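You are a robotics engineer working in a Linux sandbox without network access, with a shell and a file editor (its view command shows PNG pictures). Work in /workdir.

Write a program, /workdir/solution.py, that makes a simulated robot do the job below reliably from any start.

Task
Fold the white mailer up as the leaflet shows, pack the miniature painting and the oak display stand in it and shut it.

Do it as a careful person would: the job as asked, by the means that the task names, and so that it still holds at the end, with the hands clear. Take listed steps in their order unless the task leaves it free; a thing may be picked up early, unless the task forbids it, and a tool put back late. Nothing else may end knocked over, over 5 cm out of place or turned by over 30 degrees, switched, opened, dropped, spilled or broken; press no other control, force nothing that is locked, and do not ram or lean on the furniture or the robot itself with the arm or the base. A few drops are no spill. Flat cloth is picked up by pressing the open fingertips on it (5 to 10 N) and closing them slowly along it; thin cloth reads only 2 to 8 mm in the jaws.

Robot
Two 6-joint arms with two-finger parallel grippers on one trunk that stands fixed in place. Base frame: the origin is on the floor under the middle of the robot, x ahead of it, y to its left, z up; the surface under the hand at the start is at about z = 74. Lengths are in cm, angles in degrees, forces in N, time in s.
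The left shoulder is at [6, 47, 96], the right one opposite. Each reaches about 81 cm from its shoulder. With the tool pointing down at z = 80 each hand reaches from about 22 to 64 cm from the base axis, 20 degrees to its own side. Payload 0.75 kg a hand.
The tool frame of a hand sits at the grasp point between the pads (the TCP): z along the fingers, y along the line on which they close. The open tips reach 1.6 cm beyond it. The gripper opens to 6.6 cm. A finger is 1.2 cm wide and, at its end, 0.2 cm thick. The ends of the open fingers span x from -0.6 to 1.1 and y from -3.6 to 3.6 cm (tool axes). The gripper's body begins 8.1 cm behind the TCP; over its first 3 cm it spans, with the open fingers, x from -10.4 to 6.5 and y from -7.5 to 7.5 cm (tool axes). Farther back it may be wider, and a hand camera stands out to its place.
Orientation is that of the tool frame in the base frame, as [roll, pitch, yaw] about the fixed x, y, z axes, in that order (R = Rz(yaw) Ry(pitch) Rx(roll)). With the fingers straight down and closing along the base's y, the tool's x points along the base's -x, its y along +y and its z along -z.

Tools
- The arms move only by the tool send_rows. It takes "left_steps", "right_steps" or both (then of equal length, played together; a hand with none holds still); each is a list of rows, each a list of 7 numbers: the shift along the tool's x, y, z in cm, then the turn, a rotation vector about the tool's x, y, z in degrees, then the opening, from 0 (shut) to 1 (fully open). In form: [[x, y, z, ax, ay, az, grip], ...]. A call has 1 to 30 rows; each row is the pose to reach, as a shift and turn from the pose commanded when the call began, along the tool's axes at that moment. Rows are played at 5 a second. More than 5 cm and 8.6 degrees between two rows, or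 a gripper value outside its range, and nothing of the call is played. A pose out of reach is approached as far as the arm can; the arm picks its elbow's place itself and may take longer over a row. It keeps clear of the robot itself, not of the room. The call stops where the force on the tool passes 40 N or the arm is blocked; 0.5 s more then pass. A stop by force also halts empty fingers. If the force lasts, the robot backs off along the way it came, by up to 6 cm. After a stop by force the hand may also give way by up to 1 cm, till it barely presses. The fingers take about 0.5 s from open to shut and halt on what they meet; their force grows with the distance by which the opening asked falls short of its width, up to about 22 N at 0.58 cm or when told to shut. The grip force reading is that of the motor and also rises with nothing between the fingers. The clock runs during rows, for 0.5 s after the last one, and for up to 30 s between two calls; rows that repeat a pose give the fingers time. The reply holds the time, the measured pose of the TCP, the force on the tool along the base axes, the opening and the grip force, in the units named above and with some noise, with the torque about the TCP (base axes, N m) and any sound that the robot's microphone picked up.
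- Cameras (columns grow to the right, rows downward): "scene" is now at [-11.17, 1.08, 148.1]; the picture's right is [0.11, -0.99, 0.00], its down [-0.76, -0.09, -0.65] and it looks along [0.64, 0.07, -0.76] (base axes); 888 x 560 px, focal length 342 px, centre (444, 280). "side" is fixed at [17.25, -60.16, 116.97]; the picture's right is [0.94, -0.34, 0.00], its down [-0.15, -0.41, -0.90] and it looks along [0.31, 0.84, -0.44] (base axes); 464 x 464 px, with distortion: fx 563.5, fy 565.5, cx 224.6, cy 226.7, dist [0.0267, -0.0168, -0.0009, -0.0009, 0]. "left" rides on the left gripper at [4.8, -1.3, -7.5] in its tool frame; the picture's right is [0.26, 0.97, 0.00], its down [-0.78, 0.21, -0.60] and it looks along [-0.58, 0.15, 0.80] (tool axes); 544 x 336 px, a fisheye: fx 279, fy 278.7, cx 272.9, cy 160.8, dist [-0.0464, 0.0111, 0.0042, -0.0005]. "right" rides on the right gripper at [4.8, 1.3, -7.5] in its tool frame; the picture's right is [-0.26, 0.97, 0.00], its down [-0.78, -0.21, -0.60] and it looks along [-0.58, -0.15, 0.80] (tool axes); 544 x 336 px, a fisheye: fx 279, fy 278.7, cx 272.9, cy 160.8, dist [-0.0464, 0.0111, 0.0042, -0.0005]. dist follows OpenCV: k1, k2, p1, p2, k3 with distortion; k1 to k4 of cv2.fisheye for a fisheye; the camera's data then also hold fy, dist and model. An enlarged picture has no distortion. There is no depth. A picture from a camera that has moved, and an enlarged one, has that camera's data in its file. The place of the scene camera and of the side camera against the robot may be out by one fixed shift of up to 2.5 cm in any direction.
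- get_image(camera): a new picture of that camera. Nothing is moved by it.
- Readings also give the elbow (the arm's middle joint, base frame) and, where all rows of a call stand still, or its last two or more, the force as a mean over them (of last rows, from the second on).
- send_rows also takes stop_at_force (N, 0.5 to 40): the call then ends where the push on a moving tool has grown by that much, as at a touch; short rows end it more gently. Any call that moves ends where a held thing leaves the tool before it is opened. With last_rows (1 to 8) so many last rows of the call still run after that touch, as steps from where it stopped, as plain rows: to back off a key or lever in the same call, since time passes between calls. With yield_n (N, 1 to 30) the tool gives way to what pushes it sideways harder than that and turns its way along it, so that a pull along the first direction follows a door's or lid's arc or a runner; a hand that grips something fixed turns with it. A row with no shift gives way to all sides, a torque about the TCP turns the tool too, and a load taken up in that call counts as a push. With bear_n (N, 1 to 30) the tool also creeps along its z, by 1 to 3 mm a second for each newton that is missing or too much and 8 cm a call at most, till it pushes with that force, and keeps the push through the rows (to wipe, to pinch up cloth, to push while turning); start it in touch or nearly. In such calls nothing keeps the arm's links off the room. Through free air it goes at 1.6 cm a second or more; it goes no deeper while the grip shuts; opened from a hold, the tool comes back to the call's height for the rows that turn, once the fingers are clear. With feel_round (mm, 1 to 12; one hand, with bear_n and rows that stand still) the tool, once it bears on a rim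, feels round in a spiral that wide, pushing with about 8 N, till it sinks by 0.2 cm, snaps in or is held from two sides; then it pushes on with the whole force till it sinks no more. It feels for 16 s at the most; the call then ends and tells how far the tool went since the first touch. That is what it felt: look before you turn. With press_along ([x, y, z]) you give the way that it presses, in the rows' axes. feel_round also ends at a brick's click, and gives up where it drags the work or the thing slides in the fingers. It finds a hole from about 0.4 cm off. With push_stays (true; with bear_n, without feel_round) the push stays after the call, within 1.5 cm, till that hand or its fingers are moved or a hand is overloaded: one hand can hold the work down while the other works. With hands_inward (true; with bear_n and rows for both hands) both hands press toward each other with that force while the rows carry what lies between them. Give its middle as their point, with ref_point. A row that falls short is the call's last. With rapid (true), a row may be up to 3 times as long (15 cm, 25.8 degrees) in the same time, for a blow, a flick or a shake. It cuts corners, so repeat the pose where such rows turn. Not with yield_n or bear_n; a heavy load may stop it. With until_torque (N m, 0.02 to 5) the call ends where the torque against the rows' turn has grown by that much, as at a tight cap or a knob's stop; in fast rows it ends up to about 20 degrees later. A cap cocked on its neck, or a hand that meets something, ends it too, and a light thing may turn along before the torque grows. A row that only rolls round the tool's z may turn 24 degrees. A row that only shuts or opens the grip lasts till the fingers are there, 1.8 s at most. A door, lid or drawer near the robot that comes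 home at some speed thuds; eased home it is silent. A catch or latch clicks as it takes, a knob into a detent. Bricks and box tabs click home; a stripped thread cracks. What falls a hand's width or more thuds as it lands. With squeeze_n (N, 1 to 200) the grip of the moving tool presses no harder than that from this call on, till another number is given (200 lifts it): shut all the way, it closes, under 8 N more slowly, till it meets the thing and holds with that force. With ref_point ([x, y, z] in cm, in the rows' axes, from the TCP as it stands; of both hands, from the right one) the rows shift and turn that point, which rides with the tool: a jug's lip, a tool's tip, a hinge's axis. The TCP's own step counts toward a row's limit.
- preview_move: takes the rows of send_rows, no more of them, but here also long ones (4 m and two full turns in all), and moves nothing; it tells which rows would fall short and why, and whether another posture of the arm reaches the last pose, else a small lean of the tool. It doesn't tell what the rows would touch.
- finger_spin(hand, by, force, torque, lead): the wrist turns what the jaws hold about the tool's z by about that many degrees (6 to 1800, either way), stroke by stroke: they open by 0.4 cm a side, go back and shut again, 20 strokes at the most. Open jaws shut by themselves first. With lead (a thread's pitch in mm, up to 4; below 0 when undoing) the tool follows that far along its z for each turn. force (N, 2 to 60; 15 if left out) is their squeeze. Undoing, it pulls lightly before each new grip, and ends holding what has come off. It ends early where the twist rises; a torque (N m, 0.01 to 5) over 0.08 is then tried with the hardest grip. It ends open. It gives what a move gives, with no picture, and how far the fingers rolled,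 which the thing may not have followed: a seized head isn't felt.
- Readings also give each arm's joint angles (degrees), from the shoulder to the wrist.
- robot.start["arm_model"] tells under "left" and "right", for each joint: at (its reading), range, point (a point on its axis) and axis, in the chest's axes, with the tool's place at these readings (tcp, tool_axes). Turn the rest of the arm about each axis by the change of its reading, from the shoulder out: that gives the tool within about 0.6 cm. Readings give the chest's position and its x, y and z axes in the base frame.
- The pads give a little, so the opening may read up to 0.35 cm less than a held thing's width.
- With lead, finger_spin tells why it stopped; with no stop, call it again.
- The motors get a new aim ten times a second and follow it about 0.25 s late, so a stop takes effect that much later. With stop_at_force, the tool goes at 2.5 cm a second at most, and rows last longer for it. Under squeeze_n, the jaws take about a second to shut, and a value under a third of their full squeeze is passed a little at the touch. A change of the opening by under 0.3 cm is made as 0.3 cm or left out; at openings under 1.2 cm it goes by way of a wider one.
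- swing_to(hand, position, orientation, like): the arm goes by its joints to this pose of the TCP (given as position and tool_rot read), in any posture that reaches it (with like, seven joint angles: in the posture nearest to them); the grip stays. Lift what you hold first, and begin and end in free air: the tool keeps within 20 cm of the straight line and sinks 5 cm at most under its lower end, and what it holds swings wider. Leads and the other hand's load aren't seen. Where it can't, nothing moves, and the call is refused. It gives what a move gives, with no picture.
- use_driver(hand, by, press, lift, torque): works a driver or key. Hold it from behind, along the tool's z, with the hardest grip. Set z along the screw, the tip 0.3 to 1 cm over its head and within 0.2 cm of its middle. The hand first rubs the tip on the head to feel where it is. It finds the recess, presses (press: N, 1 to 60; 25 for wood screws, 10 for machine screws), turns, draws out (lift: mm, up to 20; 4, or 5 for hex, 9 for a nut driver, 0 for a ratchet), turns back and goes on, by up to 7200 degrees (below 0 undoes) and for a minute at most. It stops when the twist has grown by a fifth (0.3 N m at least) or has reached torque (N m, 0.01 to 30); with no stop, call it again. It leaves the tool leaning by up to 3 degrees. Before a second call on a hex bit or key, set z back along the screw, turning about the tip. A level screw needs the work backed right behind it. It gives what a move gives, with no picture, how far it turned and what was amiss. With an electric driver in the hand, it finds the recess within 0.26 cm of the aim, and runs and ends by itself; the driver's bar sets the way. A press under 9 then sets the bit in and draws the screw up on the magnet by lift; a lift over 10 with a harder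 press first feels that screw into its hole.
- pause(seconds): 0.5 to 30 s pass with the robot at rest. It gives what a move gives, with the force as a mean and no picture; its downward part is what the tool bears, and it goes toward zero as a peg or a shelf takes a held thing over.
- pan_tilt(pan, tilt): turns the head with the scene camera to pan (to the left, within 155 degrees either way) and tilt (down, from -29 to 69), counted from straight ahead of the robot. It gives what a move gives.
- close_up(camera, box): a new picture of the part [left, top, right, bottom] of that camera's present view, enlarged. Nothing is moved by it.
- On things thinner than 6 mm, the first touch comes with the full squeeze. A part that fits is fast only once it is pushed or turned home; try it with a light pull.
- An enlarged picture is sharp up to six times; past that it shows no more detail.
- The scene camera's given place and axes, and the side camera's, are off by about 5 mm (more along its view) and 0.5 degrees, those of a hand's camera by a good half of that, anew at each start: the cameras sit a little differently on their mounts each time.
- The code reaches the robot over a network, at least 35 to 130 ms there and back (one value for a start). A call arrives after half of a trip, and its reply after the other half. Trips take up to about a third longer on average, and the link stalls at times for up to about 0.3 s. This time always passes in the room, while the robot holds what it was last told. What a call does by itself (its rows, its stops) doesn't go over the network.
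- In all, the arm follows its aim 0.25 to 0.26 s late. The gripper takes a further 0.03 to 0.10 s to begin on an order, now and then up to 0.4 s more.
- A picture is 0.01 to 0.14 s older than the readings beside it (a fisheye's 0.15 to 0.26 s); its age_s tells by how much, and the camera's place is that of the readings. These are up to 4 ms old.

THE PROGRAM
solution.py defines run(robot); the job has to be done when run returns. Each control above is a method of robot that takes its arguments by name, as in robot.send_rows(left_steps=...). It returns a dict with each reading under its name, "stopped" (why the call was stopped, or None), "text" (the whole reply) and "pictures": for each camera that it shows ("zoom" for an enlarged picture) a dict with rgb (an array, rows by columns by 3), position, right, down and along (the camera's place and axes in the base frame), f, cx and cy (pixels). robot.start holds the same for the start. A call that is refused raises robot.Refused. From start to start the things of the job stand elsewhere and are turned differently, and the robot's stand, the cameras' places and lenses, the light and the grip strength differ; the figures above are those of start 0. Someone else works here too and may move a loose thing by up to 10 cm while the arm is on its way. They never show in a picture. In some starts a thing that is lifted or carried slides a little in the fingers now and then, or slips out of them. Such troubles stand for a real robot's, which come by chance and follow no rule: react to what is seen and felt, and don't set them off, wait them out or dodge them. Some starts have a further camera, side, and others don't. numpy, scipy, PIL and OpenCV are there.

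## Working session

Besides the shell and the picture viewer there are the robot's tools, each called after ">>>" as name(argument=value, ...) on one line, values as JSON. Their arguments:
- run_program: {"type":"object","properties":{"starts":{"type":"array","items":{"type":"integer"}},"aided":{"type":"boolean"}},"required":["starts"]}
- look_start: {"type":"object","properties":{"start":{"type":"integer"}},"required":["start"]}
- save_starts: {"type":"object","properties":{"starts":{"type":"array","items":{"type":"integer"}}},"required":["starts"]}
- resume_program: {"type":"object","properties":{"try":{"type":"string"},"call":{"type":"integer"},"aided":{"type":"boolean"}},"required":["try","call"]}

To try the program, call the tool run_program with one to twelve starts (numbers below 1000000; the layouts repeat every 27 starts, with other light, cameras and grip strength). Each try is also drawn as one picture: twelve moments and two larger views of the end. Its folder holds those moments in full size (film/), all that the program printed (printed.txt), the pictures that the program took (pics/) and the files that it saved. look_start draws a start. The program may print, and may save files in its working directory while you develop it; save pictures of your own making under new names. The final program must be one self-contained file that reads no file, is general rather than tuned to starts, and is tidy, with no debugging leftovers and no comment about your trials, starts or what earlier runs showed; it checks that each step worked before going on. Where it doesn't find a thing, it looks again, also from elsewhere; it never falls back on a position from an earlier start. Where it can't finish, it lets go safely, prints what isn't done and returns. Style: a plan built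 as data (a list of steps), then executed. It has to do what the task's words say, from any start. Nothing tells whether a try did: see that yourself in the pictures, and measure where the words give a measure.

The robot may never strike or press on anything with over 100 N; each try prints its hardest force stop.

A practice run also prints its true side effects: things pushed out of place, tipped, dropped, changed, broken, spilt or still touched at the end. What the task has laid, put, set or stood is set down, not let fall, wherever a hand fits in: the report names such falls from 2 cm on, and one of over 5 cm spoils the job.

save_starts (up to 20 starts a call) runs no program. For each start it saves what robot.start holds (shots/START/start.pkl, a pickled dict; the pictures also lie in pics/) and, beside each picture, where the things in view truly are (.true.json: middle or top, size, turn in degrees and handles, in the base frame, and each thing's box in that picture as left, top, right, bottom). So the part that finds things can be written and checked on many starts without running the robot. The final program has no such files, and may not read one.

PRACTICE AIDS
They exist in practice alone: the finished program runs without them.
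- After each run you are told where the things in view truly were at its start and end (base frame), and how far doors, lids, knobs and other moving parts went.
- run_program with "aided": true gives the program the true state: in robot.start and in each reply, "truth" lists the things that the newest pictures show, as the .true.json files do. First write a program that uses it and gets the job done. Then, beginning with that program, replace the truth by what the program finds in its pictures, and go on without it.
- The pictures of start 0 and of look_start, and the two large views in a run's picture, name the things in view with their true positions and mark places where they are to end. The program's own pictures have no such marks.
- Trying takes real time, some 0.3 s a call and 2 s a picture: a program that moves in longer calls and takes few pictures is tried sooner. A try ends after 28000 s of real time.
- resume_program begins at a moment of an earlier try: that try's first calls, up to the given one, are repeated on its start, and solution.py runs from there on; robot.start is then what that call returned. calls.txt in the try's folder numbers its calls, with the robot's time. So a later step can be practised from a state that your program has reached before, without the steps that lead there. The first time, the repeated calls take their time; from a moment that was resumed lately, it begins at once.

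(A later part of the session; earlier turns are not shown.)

View /workdir/tmp/a.png

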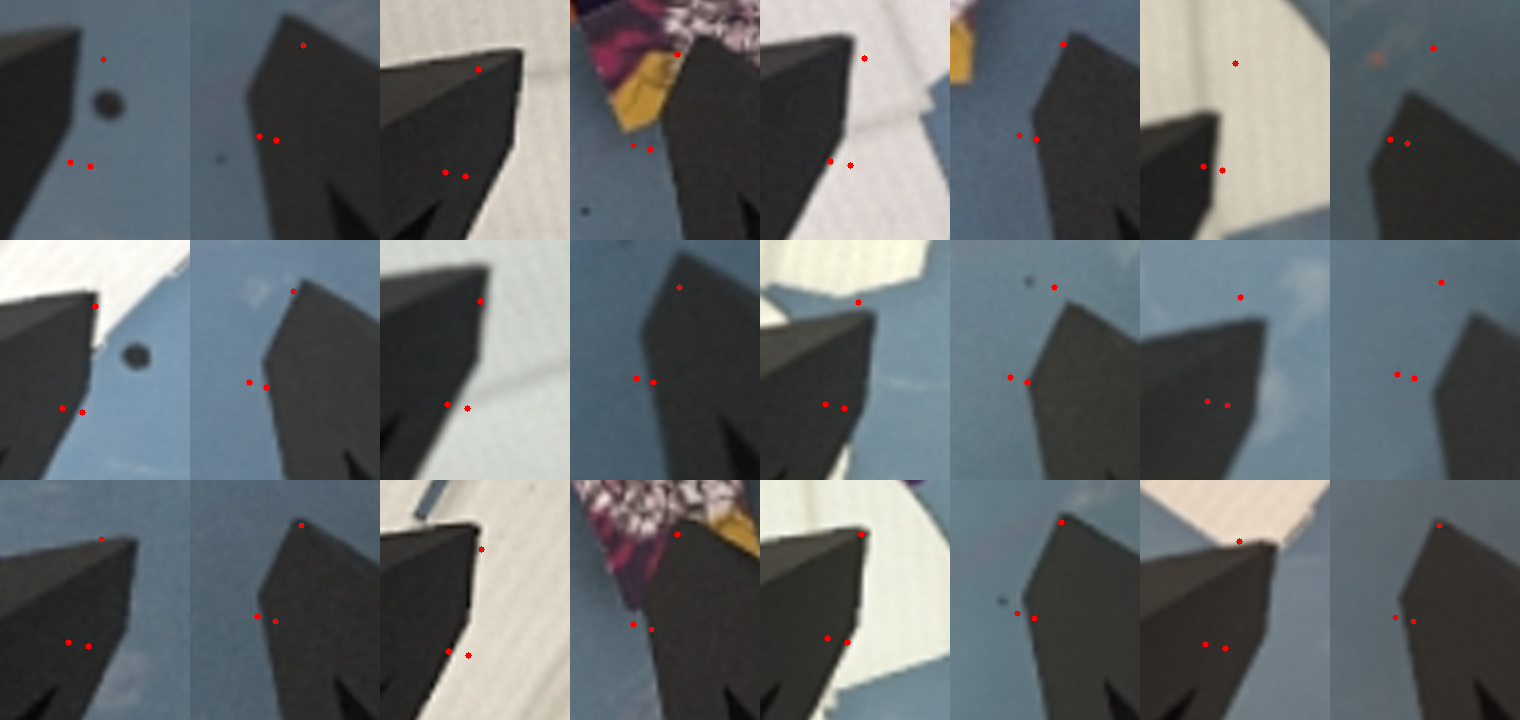

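```bash
cd /workdir; ls; ls dev runs
```

```text
dev
pics
runs
shots
solution.py
start0
tmp
dev:
core.py
dbg.py
e1.py
e2.py
e3.py
e4.py
e5.py
e6.py
lib0.py
sheet.py
tools.py
vis.py

runs:
003_start3
004_start0
005_start0
006_start22
007_start22
008_start22
009_start22
010_start4
011_start4
012_start4
013_start4
014_start4
015_start4
016_start4
017_start4
018_start4
019_start4
020_start4
021_start20
```

```bash
cd /workdir; cat dev/core.py; cat dev/dbg.py; cat dev/e4.py
```

```text
import numpy as np, pickle, cv2, time, warnings
from scipy.spatial.transform import Rotation as Rot
warnings.filterwarnings('ignore', message='Gimbal lock')
np.set_printoptions(precision=2, suppress=True, linewidth=160)
HANDS = ('left', 'right')
TABLE = 74.0
DOWN = np.diag([-1.0, 1.0, -1.0])
SHOULDER = {'left': np.array([6., 47, 96]), 'right': np.array([6., -47, 96])}
SENSE = {'left': -1, 'right': 1}
UPPER, FORE, HAND, CRANK = 30.594, 30.0, 19.97, 11.31
LOW = np.array([-175, -104, 13, -174, -104, -174.]); HIGH = np.array([175, 69.7, 177, 174, 125, 174.])
LAG = np.array([0.17, 1.0, 0.45, 0.2, 0.27, 0.25])
SAG = np.array([0, 0.025, 0.015, 0.09, 0.07, 0])

def rpy(v): return Rot.from_euler('xyz', v, degrees=True).as_matrix()
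def to_rpy(R): return Rot.from_matrix(R).as_euler('xyz', degrees=True)
def rot(axis, deg):
    c, s = np.cos(np.radians(deg)), np.sin(np.radians(deg))
    if axis == 'x': return np.array([[1, 0, 0], [0, c, -s], [0, s, c]])
    if axis == 'y': return np.array([[c, 0, s], [0, 1, 0], [-s, 0, c]])
    return np.array([[c, -s, 0], [s, c, 0], [0, 0, 1]])
def rotvec(R): return np.degrees(Rot.from_matrix(R).as_rotvec())
def turn(v): return Rot.from_rotvec(np.radians(v)).as_matrix()
def unit(v): v = np.array(v, float); return v/np.linalg.norm(v)
def sind(a): return np.sin(np.radians(a))
def cosd(a): return np.cos(np.radians(a))
def frame(z, x=None, y=None):
    z = unit(z)
    if x is None: x = np.cross(y, z)
    x = unit(np.array(x, float)-z*(np.array(x, float)@z))
    return np.column_stack([x, np.cross(z, x), z])

class Failed(Exception): pass

def ik(h, p, R, near=None):
    sg = SENSE[h]
    w = np.array(p)-HAND*R[:, 2]-SHOULDER[h]
    az = np.degrees(np.arctan2(w[1], w[0])); r = np.hypot(w[0], w[1]); d = np.linalg.norm(w)
    if d >= UPPER+FORE: return None
    tilt = np.degrees(np.arctan2(r, w[2]))
    a = np.degrees(np.arccos((UPPER**2+d*d-FORE**2)/(2*UPPER*d))); b = np.degrees(np.arccos((FORE**2+d*d-UPPER**2)/(2*FORE*d)))
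    q1 = tilt-a-CRANK; q2 = tilt+b-q1
    M = (rot('z', az)@rot('y', tilt+b)).T@R
    q4 = np.degrees(np.arccos(np.clip(M[2, 2], -1, 1))); q3 = np.degrees(np.arctan2(M[1, 2], M[0, 2])); q5 = np.degrees(np.arctan2(M[2, 1], -M[2, 0]))
    q = np.array([sg*az, q1, q2, sg*q3, q4, sg*q5])
    if near is None: return q
    f = np.array([*q[:3], q[3]+180, -q4, q[5]+180])
    for v in (q, f): v[3:] = (v[3:]-near[3:]+180) % 360-180+near[3:]
    return min((q, f), key=lambda v: np.abs(v-near).sum())
def within(q, margin=0): return q is not None and bool(np.all(q >= LOW+margin) and np.all(q <= HIGH-margin))
def chain(h, q):
    sg = SENSE[h]
    A = rot('z', sg*q[0]); S = SHOULDER[h]
    E = S+UPPER*(A@rot('y', q[1]+CRANK))[:, 2]
    F = A@rot('y', q[1]+q[2]); W = E+FORE*F[:, 2]
    G = F@rot('z', sg*q[3]); R = G@rot('y', q[4])@rot('z', sg*q[5])
    return W+HAND*R[:, 2], R, np.array([S, S, E, W, W, W]), np.array([[0, 0, sg], A[:, 1], A[:, 1], sg*F[:, 2], G[:, 1], sg*R[:, 2]])
def fk(h, q): return chain(h, q)[:2]
def levers(h, q):
    p, R, pts, axes = chain(h, q)
    return np.einsum('ij,ij->i', np.cross(pts[3]+9*R[:, 2]-R[:, 0]-pts, [0, 0, -1]), axes)

class Rig:
    def __init__(s, robot):
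        s.r = robot; s.last = robot.start
        s.cmd = {h: s.pose(h) for h in HANDS}
        s.aim = {h: (*s.pose(h), 1.0) for h in HANDS}
        s.bias = {h: np.array([-LAG, LAG]) for h in HANDS}   # what a joint trails by going up / going down
        s.log = []; s.trace = []
    def pose(s, h): return np.array(s.last[h+'_position'], float), rpy(s.last[h+'_tool_rot'])
    def joints(s, h):
        raw = np.delete(np.array(s.last[h+'_joint angles'], float), 2); q = ik(h, *s.pose(h), raw)
        return raw if q is None or np.abs(q-raw).max() > 1.5 else q
    def swing(s, h, p, R):
        q = ik(h, p, R)
        if not within(q): raise Failed(f'{h} cannot reach {p} {q}')
        s.last = s.r.swing_to(hand=h, position=[float(v) for v in p], orientation=[float(v) for v in to_rpy(R)], like=[float(v) for v in np.insert(q, 2, 0)])
        s.cmd[h] = (np.array(p, float), R); s.aim[h] = (np.array(p, float), R, s.aim[h][2])
    def go(s, left=None, right=None, step=2.0, spin=5.0, hold=0, free=False, lead=1.0, **opt):
        ways = {h: w for h, w in (('left', left), ('right', right)) if w}
        aims = {h: [] for h in ways}; cur = {h: s.aim[h] for h in ways}
        for i in range(max(len(w) for w in ways.values())):
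            nxt = {h: tuple(c if v is None else v for v, c in zip(w[min(i, len(w)-1)], cur[h])) for h, w in ways.items()}
            rv = {h: rotvec(cur[h][1].T@nxt[h][1]) for h in ways}
            k = int(max(1, *[np.ceil(max(np.linalg.norm(nxt[h][0]-cur[h][0])/step, np.linalg.norm(rv[h])/spin)-1e-6) for h in ways]))
            for h in ways:
                aims[h] += [(cur[h][0]+f*(nxt[h][0]-cur[h][0]), cur[h][1]@turn(rv[h]*f), cur[h][2]+f*(nxt[h][2]-cur[h][2])) for f in np.arange(1, k+1)/k]
            cur = nxt
        rows, way, want = {}, {}, {}
        for h in ways:
            q = s.joints(h); rows[h] = []; d = np.zeros(6)
            for p, R, grip in aims[h]:
                n = ik(h, p, R, q)
                if not within(n): raise Failed(f'{h} cannot reach {p} {n}')
                d = lead*np.clip((n-q)/0.1, -1, 1); q = n
                trail = SAG*levers(h, n)+s.bias[h][0]*(1+d)/2+s.bias[h][1]*(1-d)/2
                rows[h].append((*fk(h, np.clip(n-trail, LOW, HIGH)), grip))
            rows[h] += rows[h][-1:]*hold; way[h] = d; want[h] = q
        start = {h: s.joints(h) for h in ways}
        s.send(rows, **opt)
        for h in ways:
            if s.last['stopped']: s.aim[h] = (*s.pose(h), cur[h][2]); continue
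            s.aim[h] = cur[h]
            miss = s.joints(h)-want[h]; s.log.append((h, free, miss, way[h]))
            if free:
                for j in np.nonzero((np.abs(way[h]) == 1) & (np.abs(s.joints(h)-start[h]) > 0.3))[0]:
                    s.bias[h][int(way[h][j] < 0), j] += 0.4*np.clip(miss[j], -0.5, 0.5)
        return s.last
    def send(s, rows, **opt):
        # rows that are too far apart are halved
        i = 0; prev = {h: s.cmd[h] for h in rows}
        while i < len(next(iter(rows.values()))):
            if any(np.linalg.norm(r[i][0]-prev[h][0]) > 4.8 or np.linalg.norm(rotvec(prev[h][1].T@r[i][1])) > 8.3 for h, r in rows.items()):
                for h, r in rows.items(): r.insert(i, ((r[i][0]+prev[h][0])/2, prev[h][1]@turn(rotvec(prev[h][1].T@r[i][1])/2), r[i][2]))
                continue
            prev = {h: r[i] for h, r in rows.items()}; i += 1
        for a in range(0, i, 30):
            args = {}
            for h, r in rows.items():
                p0, R0 = s.cmd[h]
                args[h+'_steps'] = [[*map(float, R0.T@(p-p0)), *map(float, rotvec(R0.T@R)), float(np.clip(g, 0, 1))] for p, R, g in r[a:a+30]]
            s.last = s.r.send_rows(**args, **opt)
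            for h, r in rows.items(): s.cmd[h] = r[a:a+30][-1][:2]
            s.trace.append(({h: s.cmd[h] for h in HANDS}, {k: v for k, v in s.last.items() if k not in ('pictures', 'text')}))
            notes = [l for l in s.last['text'].split('\n') if not l.startswith(('left_', 'right_', 'time', 'chest', 'head', 'left joints', 'right joints')) and 'stops so far' not in l]
            if notes: print('  !', notes)
            if s.last['stopped'] or any('out of reach' in l for l in notes):
                for h in HANDS: s.cmd[h] = s.pose(h)
                s.last['stopped'] = s.last['stopped'] or 'out of reach'
                break
    def settle(s, h, tol=0.08, tries=3):
        for _ in range(tries):
            if np.linalg.norm(s.pose(h)[0]-s.aim[h][0]) < tol: break
            s.go(**{h: [s.aim[h]]}, free=True)

SHORT = {'left': 'L', 'right': 'R', 'front': 'f', 'back': 'b', 'ear': 'E', 'wall': '', 'outer': 'out', 'inner': 'in', 'top': 'top', 'lid': 'lid', 'wing': 'W', 'tuck': 'tuck', 'flap': ''}
def angles(reply):
    return {''.join(SHORT[w] for w in t['name'].split()[2:]): t['now'] for t in reply.get('truth', []) if 'now' in t}
def thing(reply, name):
    return next((t for t in reply.get('truth', []) if t['name'] == name), None)
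def brief(reply, lim=0.9):
    b = thing(reply, 'white mailer')
    return (f"box {b['centre'][0]},{b['centre'][1]},{b['yaw']:.0f}"+(f" tilt{b['tilt']}" if b['tilt'] else '')+' ' if b else '')+' '.join(f'{k}={v:.0f}' for k, v in sorted(angles(reply).items()) if abs(v) > lim)
def true_box(reply):
    b = thing(reply, 'white mailer')
    return np.array([*b['centre'][:2], 74.]), rot('z', b['yaw'])
def zoom(robot, P, half, scene):
    d = np.array(P)-scene['position']; w = d@scene['along']
    u = scene['cx']+scene['f']*(d@scene['right'])/w; v = scene['cy']+scene['f']*(d@scene['down'])/w
    hw = half*scene['f']/w; hh = hw*560/888
    return robot.close_up(camera='scene', box=[int(u-hw), int(v-hh), int(u+hw), int(v+hh)])
def run(robot):
    g = Rig(robot); scene = robot.start['pictures']['scene']
    C, B = true_box(robot.start)
    h = 'left'
    def tcp(tip, R, off=0.): return C+B@np.array(tip, float)-R@np.array([0.25, off, 1.6])
    def tipof(off=0.):
        p, R = g.pose(h); return B.T@(p+R@np.array([0.25, off, 1.6])-C)
    def RL(deg): return B@frame([0, sind(deg), -cosd(deg)], x=[1, 0, 0])
    def roll(): z = B.T@g.pose(h)[1][:, 2]; return np.degrees(np.arctan2(z[1], -z[2]))
    sg = (1 if (B.T@RL(0))[1, 1] < 0 else -1)     # sign of tool y of the outer finger A
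    X = -5
    g.swing('right', np.array([30, -15, 98.]), DOWN)
    R = RL(3); g.swing(h, tcp([X, -8, 5], R), R); robot.get_image(camera='scene')
    R = RL(2.0); offB = -3.3*sg; YB = -5.2
    g.go(left=[(tcp([X, YB, 1.2], R, offB), R, 1)], free=True); g.settle(h)
    g.go(left=[(tcp([X, YB, -0.1], R, offB), R, 1)], step=0.3)
    def rep(tag):
        w = g.last['left_finger_gap']/2*sg
        print(tag, 'A', tipof(w), 'B', tipof(-w), 'roll %.1f' % roll(), g.last['left_finger_gap'], g.last['left_gripper_force'], g.last['left_contact_force'], brief(g.last))
    rep('down')
    gr = 4.6/6.6
    g.go(left=[(tcp([X, YB, -1.1], R, offB), R, 1)], step=0.3, lead=0); rep('press')
    g.go(left=[(None, None, 6.2/6.6)], lead=0, hold=1); rep('pre')
    g.go(left=[(tcp([X, YB, -1.3], RL(0), -3.1*sg), RL(0), 6.2/6.6)], lead=0, hold=1); rep('pre2')
    g.go(left=[(None, None, gr)], lead=0, hold=1, squeeze_n=10); rep('close'); robot.get_image(camera=h)
    offB = -3.1*sg; YB = -5.3
    for a in (-1.5, -3, -6, -9, -12, -16, -22, -30, -45):
        R = RL(a); g.go(left=[(tcp([X, YB, -1.6], R, offB), R, gr)], spin=3, lead=0); rep(a)
        if a in (-9, -22, -45): robot.get_image(camera=h)
        if g.last['left_finger_gap'] < 4.9: break
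    zoom(robot, C+B@[X, -9, 2], 10, scene)
    g.go(left=[(None, None, 1)], lead=0, hold=1); rep('open')
    g.go(left=[(tcp([X, YB, 5], R, offB), R, 1)]); rep('up')
    zoom(robot, C+B@[-5, -9, 2], 16, scene)
    for i in range(2):
        print(brief(robot.pause(seconds=5)))
```

```bash
cd /workdir; cat dev/vis.py; cat dev/tools.py; cat dev/sheet.py
```

```text
# ---------------------------------------------------------------- the mailer's shape
THICK = 0.3


def _panels():
    """name: (parent, point on the crease, way out from the crease, cut edges), all in the flat blank's frame."""
    def arc(cx, cy, r, a, b, n=5):
        return [(cx+r*cosd(t), cy+r*sind(t)) for t in np.linspace(a, b, n)]
    ear = [(8.97, 5.95), (13.75, 5.95), (14.1, 6.3), (14.1, 9.75), (11.6, 11.2), (8.97, 11.37)]
    inner = [(15.92, 5.4), (21.4, 5.07), (21.4, 4.05), (21.7, 3.95), (21.7, 2.0), (21.4, 1.9)]
    tuck = [(7.7, 22.5), *arc(5.6, 25.7, 2.1, 0, 90)]
    out = {
        'floor': (None, (0, 0), (0, 0), [[(-9.32, -5.65)], [(9.32, -5.65)], [(9.32, 5.65)], [(-9.32, 5.65)]]),
        'front': ('floor', (0, -5.65), (0, -1), [[(8.97, -5.65)], [(8.97, -11.55), *arc(0, -11.55, 1.25, 0, 180), (-8.97, -11.55)], [(-8.97, -5.65)]]),
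        'back': ('floor', (0, 5.65), (0, 1), [[(8.97, 5.65)], [(8.97, 11.55)], [(-8.97, 11.55)], [(-8.97, 5.65)]]),
        'lid': ('back', (0, 11.55), (0, 1), [[(8.18, 11.55)], [(8.18, 22.5)], [(-8.18, 22.5)], [(-8.18, 11.55)]]),
        'tuck': ('lid', (0, 22.5), (0, 1), [tuck+[(-x, y) for x, y in tuck[::-1]]])}
    for side, s in (('left', -1), ('right', 1)):
        def put(name, parent, x, cuts):
            out[f'{side} {name}'] = (parent, (s*x, 0), (s, 0), [[(s*a, b) for a, b in cut] for cut in cuts])
        put('front ear', 'front', 8.99, [[(x, -y) for x, y in ear]])
        put('back ear', 'back', 8.99, [ear])
        put('outer', 'floor', 9.32, [[(9.32, 5.8), (15.22, 5.8)], [(15.22, -5.8), (9.32, -5.8)]])
        put('top', f'{side} outer', 15.22, [[(15.22, 5.4), (15.92, 5.4)], [(15.92, -5.4), (15.22, -5.4)]])
        put('inner', f'{side} top', 15.92, [inner+[(x, -y) for x, y in inner[::-1]]])
        put('wing', 'lid', 8.18, [[(8.18, 11.85), (9, 12), (10, 12.45), (11, 13.35), (12, 14.7), (13.1, 16.4), (13.1, 20.1), (8.18, 21.82)]])
    return out


PANELS = _panels()
OUTLINES = {name: np.array([p for cut in cuts for p in cut], float) for name, (_, _, _, cuts) in PANELS.items()}


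def _rim(name, spacing=0.5):
    """Points along a panel's cut edges, and the way out of the panel at each."""
    x, y = OUTLINES[name].T
    sense = np.sign(np.sum(x*np.roll(y, -1)-y*np.roll(x, -1)))
    rim = []
    for cut in PANELS[name][3]:
        for a, b in zip(np.array(cut[:-1]), np.array(cut[1:])):
            n = int(round(np.linalg.norm(b-a)/spacing)); d = unit(b-a)
            rim += [(*(a+(b-a)*(i+0.5)/n), sense*d[1], -sense*d[0]) for i in range(n)]
    return np.array(rim).reshape(-1, 4)


RIMS = {name: _rim(name) for name in PANELS}


def placed(state):
    """Rotation and origin of every panel, for a state with x, y, yaw and the creases' angles."""
    out = {'floor': (rot('z', state['yaw']), np.array([state['x'], state['y'], TABLE+THICK/2]))}
    for name, (parent, at, way, _) in PANELS.items():
        if parent:
            R, p = out[parent]; at = np.array([*at, 0.]); a = state.get(name, 0.)
            K = np.array([[0, 0, -way[0]], [0, 0, -way[1]], [way[0], way[1], 0]])
            fold = np.eye(3)+sind(a)*K+(1-cosd(a))*K@K
            out[name] = (R@fold, p+R@(at-fold@at))
    return out


# ---------------------------------------------------------------- cameras
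class View:
    def __init__(self, picture):
        self.picture = picture
        self.rgb = np.asarray(picture['rgb'])[..., :3].astype(np.uint8)
        self.at = np.array(picture['position'], float)
        self.axes = Rot.from_matrix(np.column_stack([picture[k] for k in ('right', 'down', 'along')])).as_matrix()
        self.f = np.array([picture['f'], picture.get('fy') or picture['f']], float)
        self.centre = np.array([picture['cx'], picture['cy']], float)
        self.dist = picture.get('dist'); self.fisheye = 'fish' in str(picture.get('model'))

    def pixels(self, points, state={}):
        at, axes = self.pose(state)
        v = (np.asarray(points, float)-at)@axes
        if self.fisheye:
            r = np.hypot(v[..., 0], v[..., 1])+1e-9; t = np.arctan2(r, v[..., 2])
            scale = t*(1+sum(k*t**(2*i+2) for i, k in enumerate(self.dist)))/r
        else:
            scale = 1/np.maximum(v[..., 2], 1e-3)
        return v[..., :2]*scale[..., None]*self.f+self.centre

    def pose(self, state):
        shift = np.array([state.get('cam '+k, 0.) for k in 'xyz']); twist = np.array([state.get('cam r'+k, 0.) for k in 'xyz'])
        return self.at+shift, (turn(twist)@self.axes if twist.any() else self.axes)

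    def sample(self, image, px):
        return cv2.remap(image, px[..., 0].astype(np.float32)-HALF, px[..., 1].astype(np.float32)-HALF, cv2.INTER_LINEAR, borderMode=cv2.BORDER_REPLICATE)

    def inside(self, px, margin=3):
        return np.all((px > margin) & (px < np.array(self.rgb.shape[1::-1])-margin), axis=-1)


HALF = 0.5


def hidden(points, eye, panels, own):
    """Which points another panel hides from the eye."""
    out = np.zeros(len(points), bool)
    for name, (R, p) in panels.items():
        a = (eye-p)@R; b = (points-p)@R
        t = a[2]/(a[2]-b[:, 2]+1e-9)
        hit = (a+t[:, None]*(b-a))[:, :2]
        poly = OUTLINES[name]; nxt = np.roll(poly, -1, 0)
        dy = nxt[:, 1]-poly[:, 1]
        crossing = ((poly[:, 1] > hit[:, 1:]) != (nxt[:, 1] > hit[:, 1:])) & (hit[:, :1] < poly[:, 0]+(hit[:, 1:]-poly[:, 1])*(nxt[:, 0]-poly[:, 0])/np.where(dy, dy, 1))
        out |= (crossing.sum(1) % 2 == 1) & (t > 0) & (t < 1) & (np.abs(b[:, 2]) > THICK) & (own != name)
    return out


def fit(view, state, spread, reaches=(1.0, 0.5, 0.25, 0.12), use=None):
    """Moves the values named in spread (their likely errors) till the card's cut edges lie on those in the picture."""
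    names = [n for n in (use or PANELS) if len(RIMS[n])]
    own = np.concatenate([[n]*len(RIMS[n]) for n in names])
    light = cv2.GaussianBlur(view.rgb[..., [0, 2]].min(2).astype(np.float32), (0, 0), 0.8)
    keys = list(spread); sigma = np.array([spread[k] for k in keys]); first = np.array([state.get(k, 0.) for k in keys]); value = first.copy()
    for reach in reaches:
        now = {**state, **dict(zip(keys, value))}; panels = placed(now); eye = view.pose(now)[0]
        face = {n: np.sign((eye-panels[n][1])@panels[n][0][:, 2])*THICK/2 for n in names}

        def rim(values, out=0., along=0.):
            moved = placed({**state, **dict(zip(keys, values))})
            return np.concatenate([np.column_stack([RIMS[n][:, :2]+out*RIMS[n][:, 2:]+along*RIMS[n][:, :1:-1]*[1, -1], np.full(len(RIMS[n]), face[n])])@moved[n][0].T+moved[n][1] for n in names])

        def seen(values, **offset):
            return view.pixels(rim(values, **offset), {**state, **dict(zip(keys, values))})
        points = rim(value); px = seen(value)
        tangent = seen(value, along=0.1)-px; normal = tangent[:, ::-1]*[1, -1]; normal /= np.linalg.norm(normal, axis=1, keepdims=True)+1e-9
        widen = np.sum((seen(value, out=0.1)-px)*normal, 1)/0.1; normal *= np.sign(widen)[:, None]
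        scale = view.f[0]/np.linalg.norm(points-eye, axis=1)
        steps = np.linspace(-1, 1, 41)*np.maximum(reach*scale, 3)[:, None]
        line = px[:, None]+steps[..., None]*normal[:, None]
        gap = np.maximum(1.2, 0.03*scale)[:, None, None]*normal[:, None]
        before = sum(view.sample(light, line-gap+k*tangent[:, None]) for k in (-1.5, 0, 1.5))/3
        after = sum(view.sample(light, line+gap+k*tangent[:, None]) for k in (-1.5, 0, 1.5))/3
        drop = (before-after)/(before+20)*(before > 70)
        best = np.argmax(drop*(1-0.3*np.linspace(-1, 1, 41)**2), 1); rows = np.arange(len(px))
        weight = np.clip(drop-0.7*drop[rows, best][:, None], 0, None)*(np.abs(np.arange(41)-best[:, None]) <= 6)+1e-12
        offset = (weight*steps).sum(1)/weight.sum(1)
        shown = view.inside(px) & ~hidden(points, eye, panels, own) & (np.abs(widen) > 0.12*scale)
        good = shown & (drop[rows, best] > 0.12) & (best > 0) & (best < 40)
        target = px+offset[:, None]*normal

        def misses(values):
            return (np.sum((seen(values)-target)*normal, 1)/scale)[good]
        slope = np.column_stack([(misses(value+d)-misses(value))/0.01 for d in np.diag(sigma*0.01)])
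        miss = misses(value); step = np.zeros(len(keys))
        for tol in reach*np.array([0.5, 0.3, 0.2, 0.2, 0.2]):
            w = 1/(1+((miss+slope@step)/tol)**2)**2/(3*tol)**2
            normal_matrix = slope.T@(slope*w[:, None])+np.eye(len(keys))
            step = -np.linalg.solve(normal_matrix, slope.T@(w*miss)+(value-first)/sigma)
        value = value+step*sigma
    on = np.zeros(len(px), bool); on[good] = np.abs(misses(value)) < 0.08
    return dict(state={**state, **dict(zip(keys, value))}, error=dict(zip(keys, sigma*np.sqrt(np.diag(np.linalg.inv(normal_matrix))))),
                found={n: int(on[own == n].sum()) for n in names}, shown={n: int(shown[own == n].sum()) for n in names},
                px=seen(value), on=on, vis=shown)
import json, glob, os
exec(open('/workdir/dev/core.py').read()); exec(open('/workdir/dev/vis.py').read())
def load(png):
    d = json.load(open(png[:-4]+'.json')); d['rgb'] = cv2.imread(png)[..., ::-1].copy(); return d
def draw(view, res, scale=2):
    im = cv2.resize(view.rgb[..., ::-1], None, fx=scale, fy=scale, interpolation=cv2.INTER_CUBIC)
    for p, on, vis in zip(res['px'], res['on'], res['vis']):
        if vis: cv2.circle(im, tuple(int(v) for v in (p*scale-0.5)*16), 24, (0, 200, 0) if on else (0, 0, 255), -1, cv2.LINE_AA, 4)
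    return im
"""sheet.py RUN [pattern] [cols] [width] [slice] : contact sheet of a run's pictures -> tmp/a.png"""
import sys, glob, cv2, numpy as np, os
run=glob.glob(f'/workdir/runs/{int(sys.argv[1]):03d}_*')[0]
pat=sys.argv[2] if len(sys.argv)>2 else 'zoom'
cols=int(sys.argv[3]) if len(sys.argv)>3 else 3
w=int(sys.argv[4]) if len(sys.argv)>4 else 500
fs=sorted(glob.glob(run+'/film/*.png')) if pat=='film' else sorted(f for p in pat.split(',') for f in glob.glob(f'{run}/pics/*{p}*.png') if not os.path.basename(f).startswith('000'))
if len(sys.argv)>5:
    fs=eval('fs['+sys.argv[5]+']') if ':' in sys.argv[5] else [fs[int(i)] for i in sys.argv[5].split(',')]
ims=[]
for f in fs:
    im=cv2.resize(cv2.imread(f),(w,int(w*560/888)),interpolation=cv2.INTER_AREA)
    cv2.putText(im,os.path.basename(f)[:-4],(3,14),0,0.5,(0,0,255),1); ims.append(im)
while len(ims)%cols: ims.append(np.zeros_like(ims[0]))
cv2.imwrite('/workdir/tmp/a.png',np.vstack([np.hstack(ims[i:i+cols]) for i in range(0,len(ims),cols)]))
print(len(fs))
```

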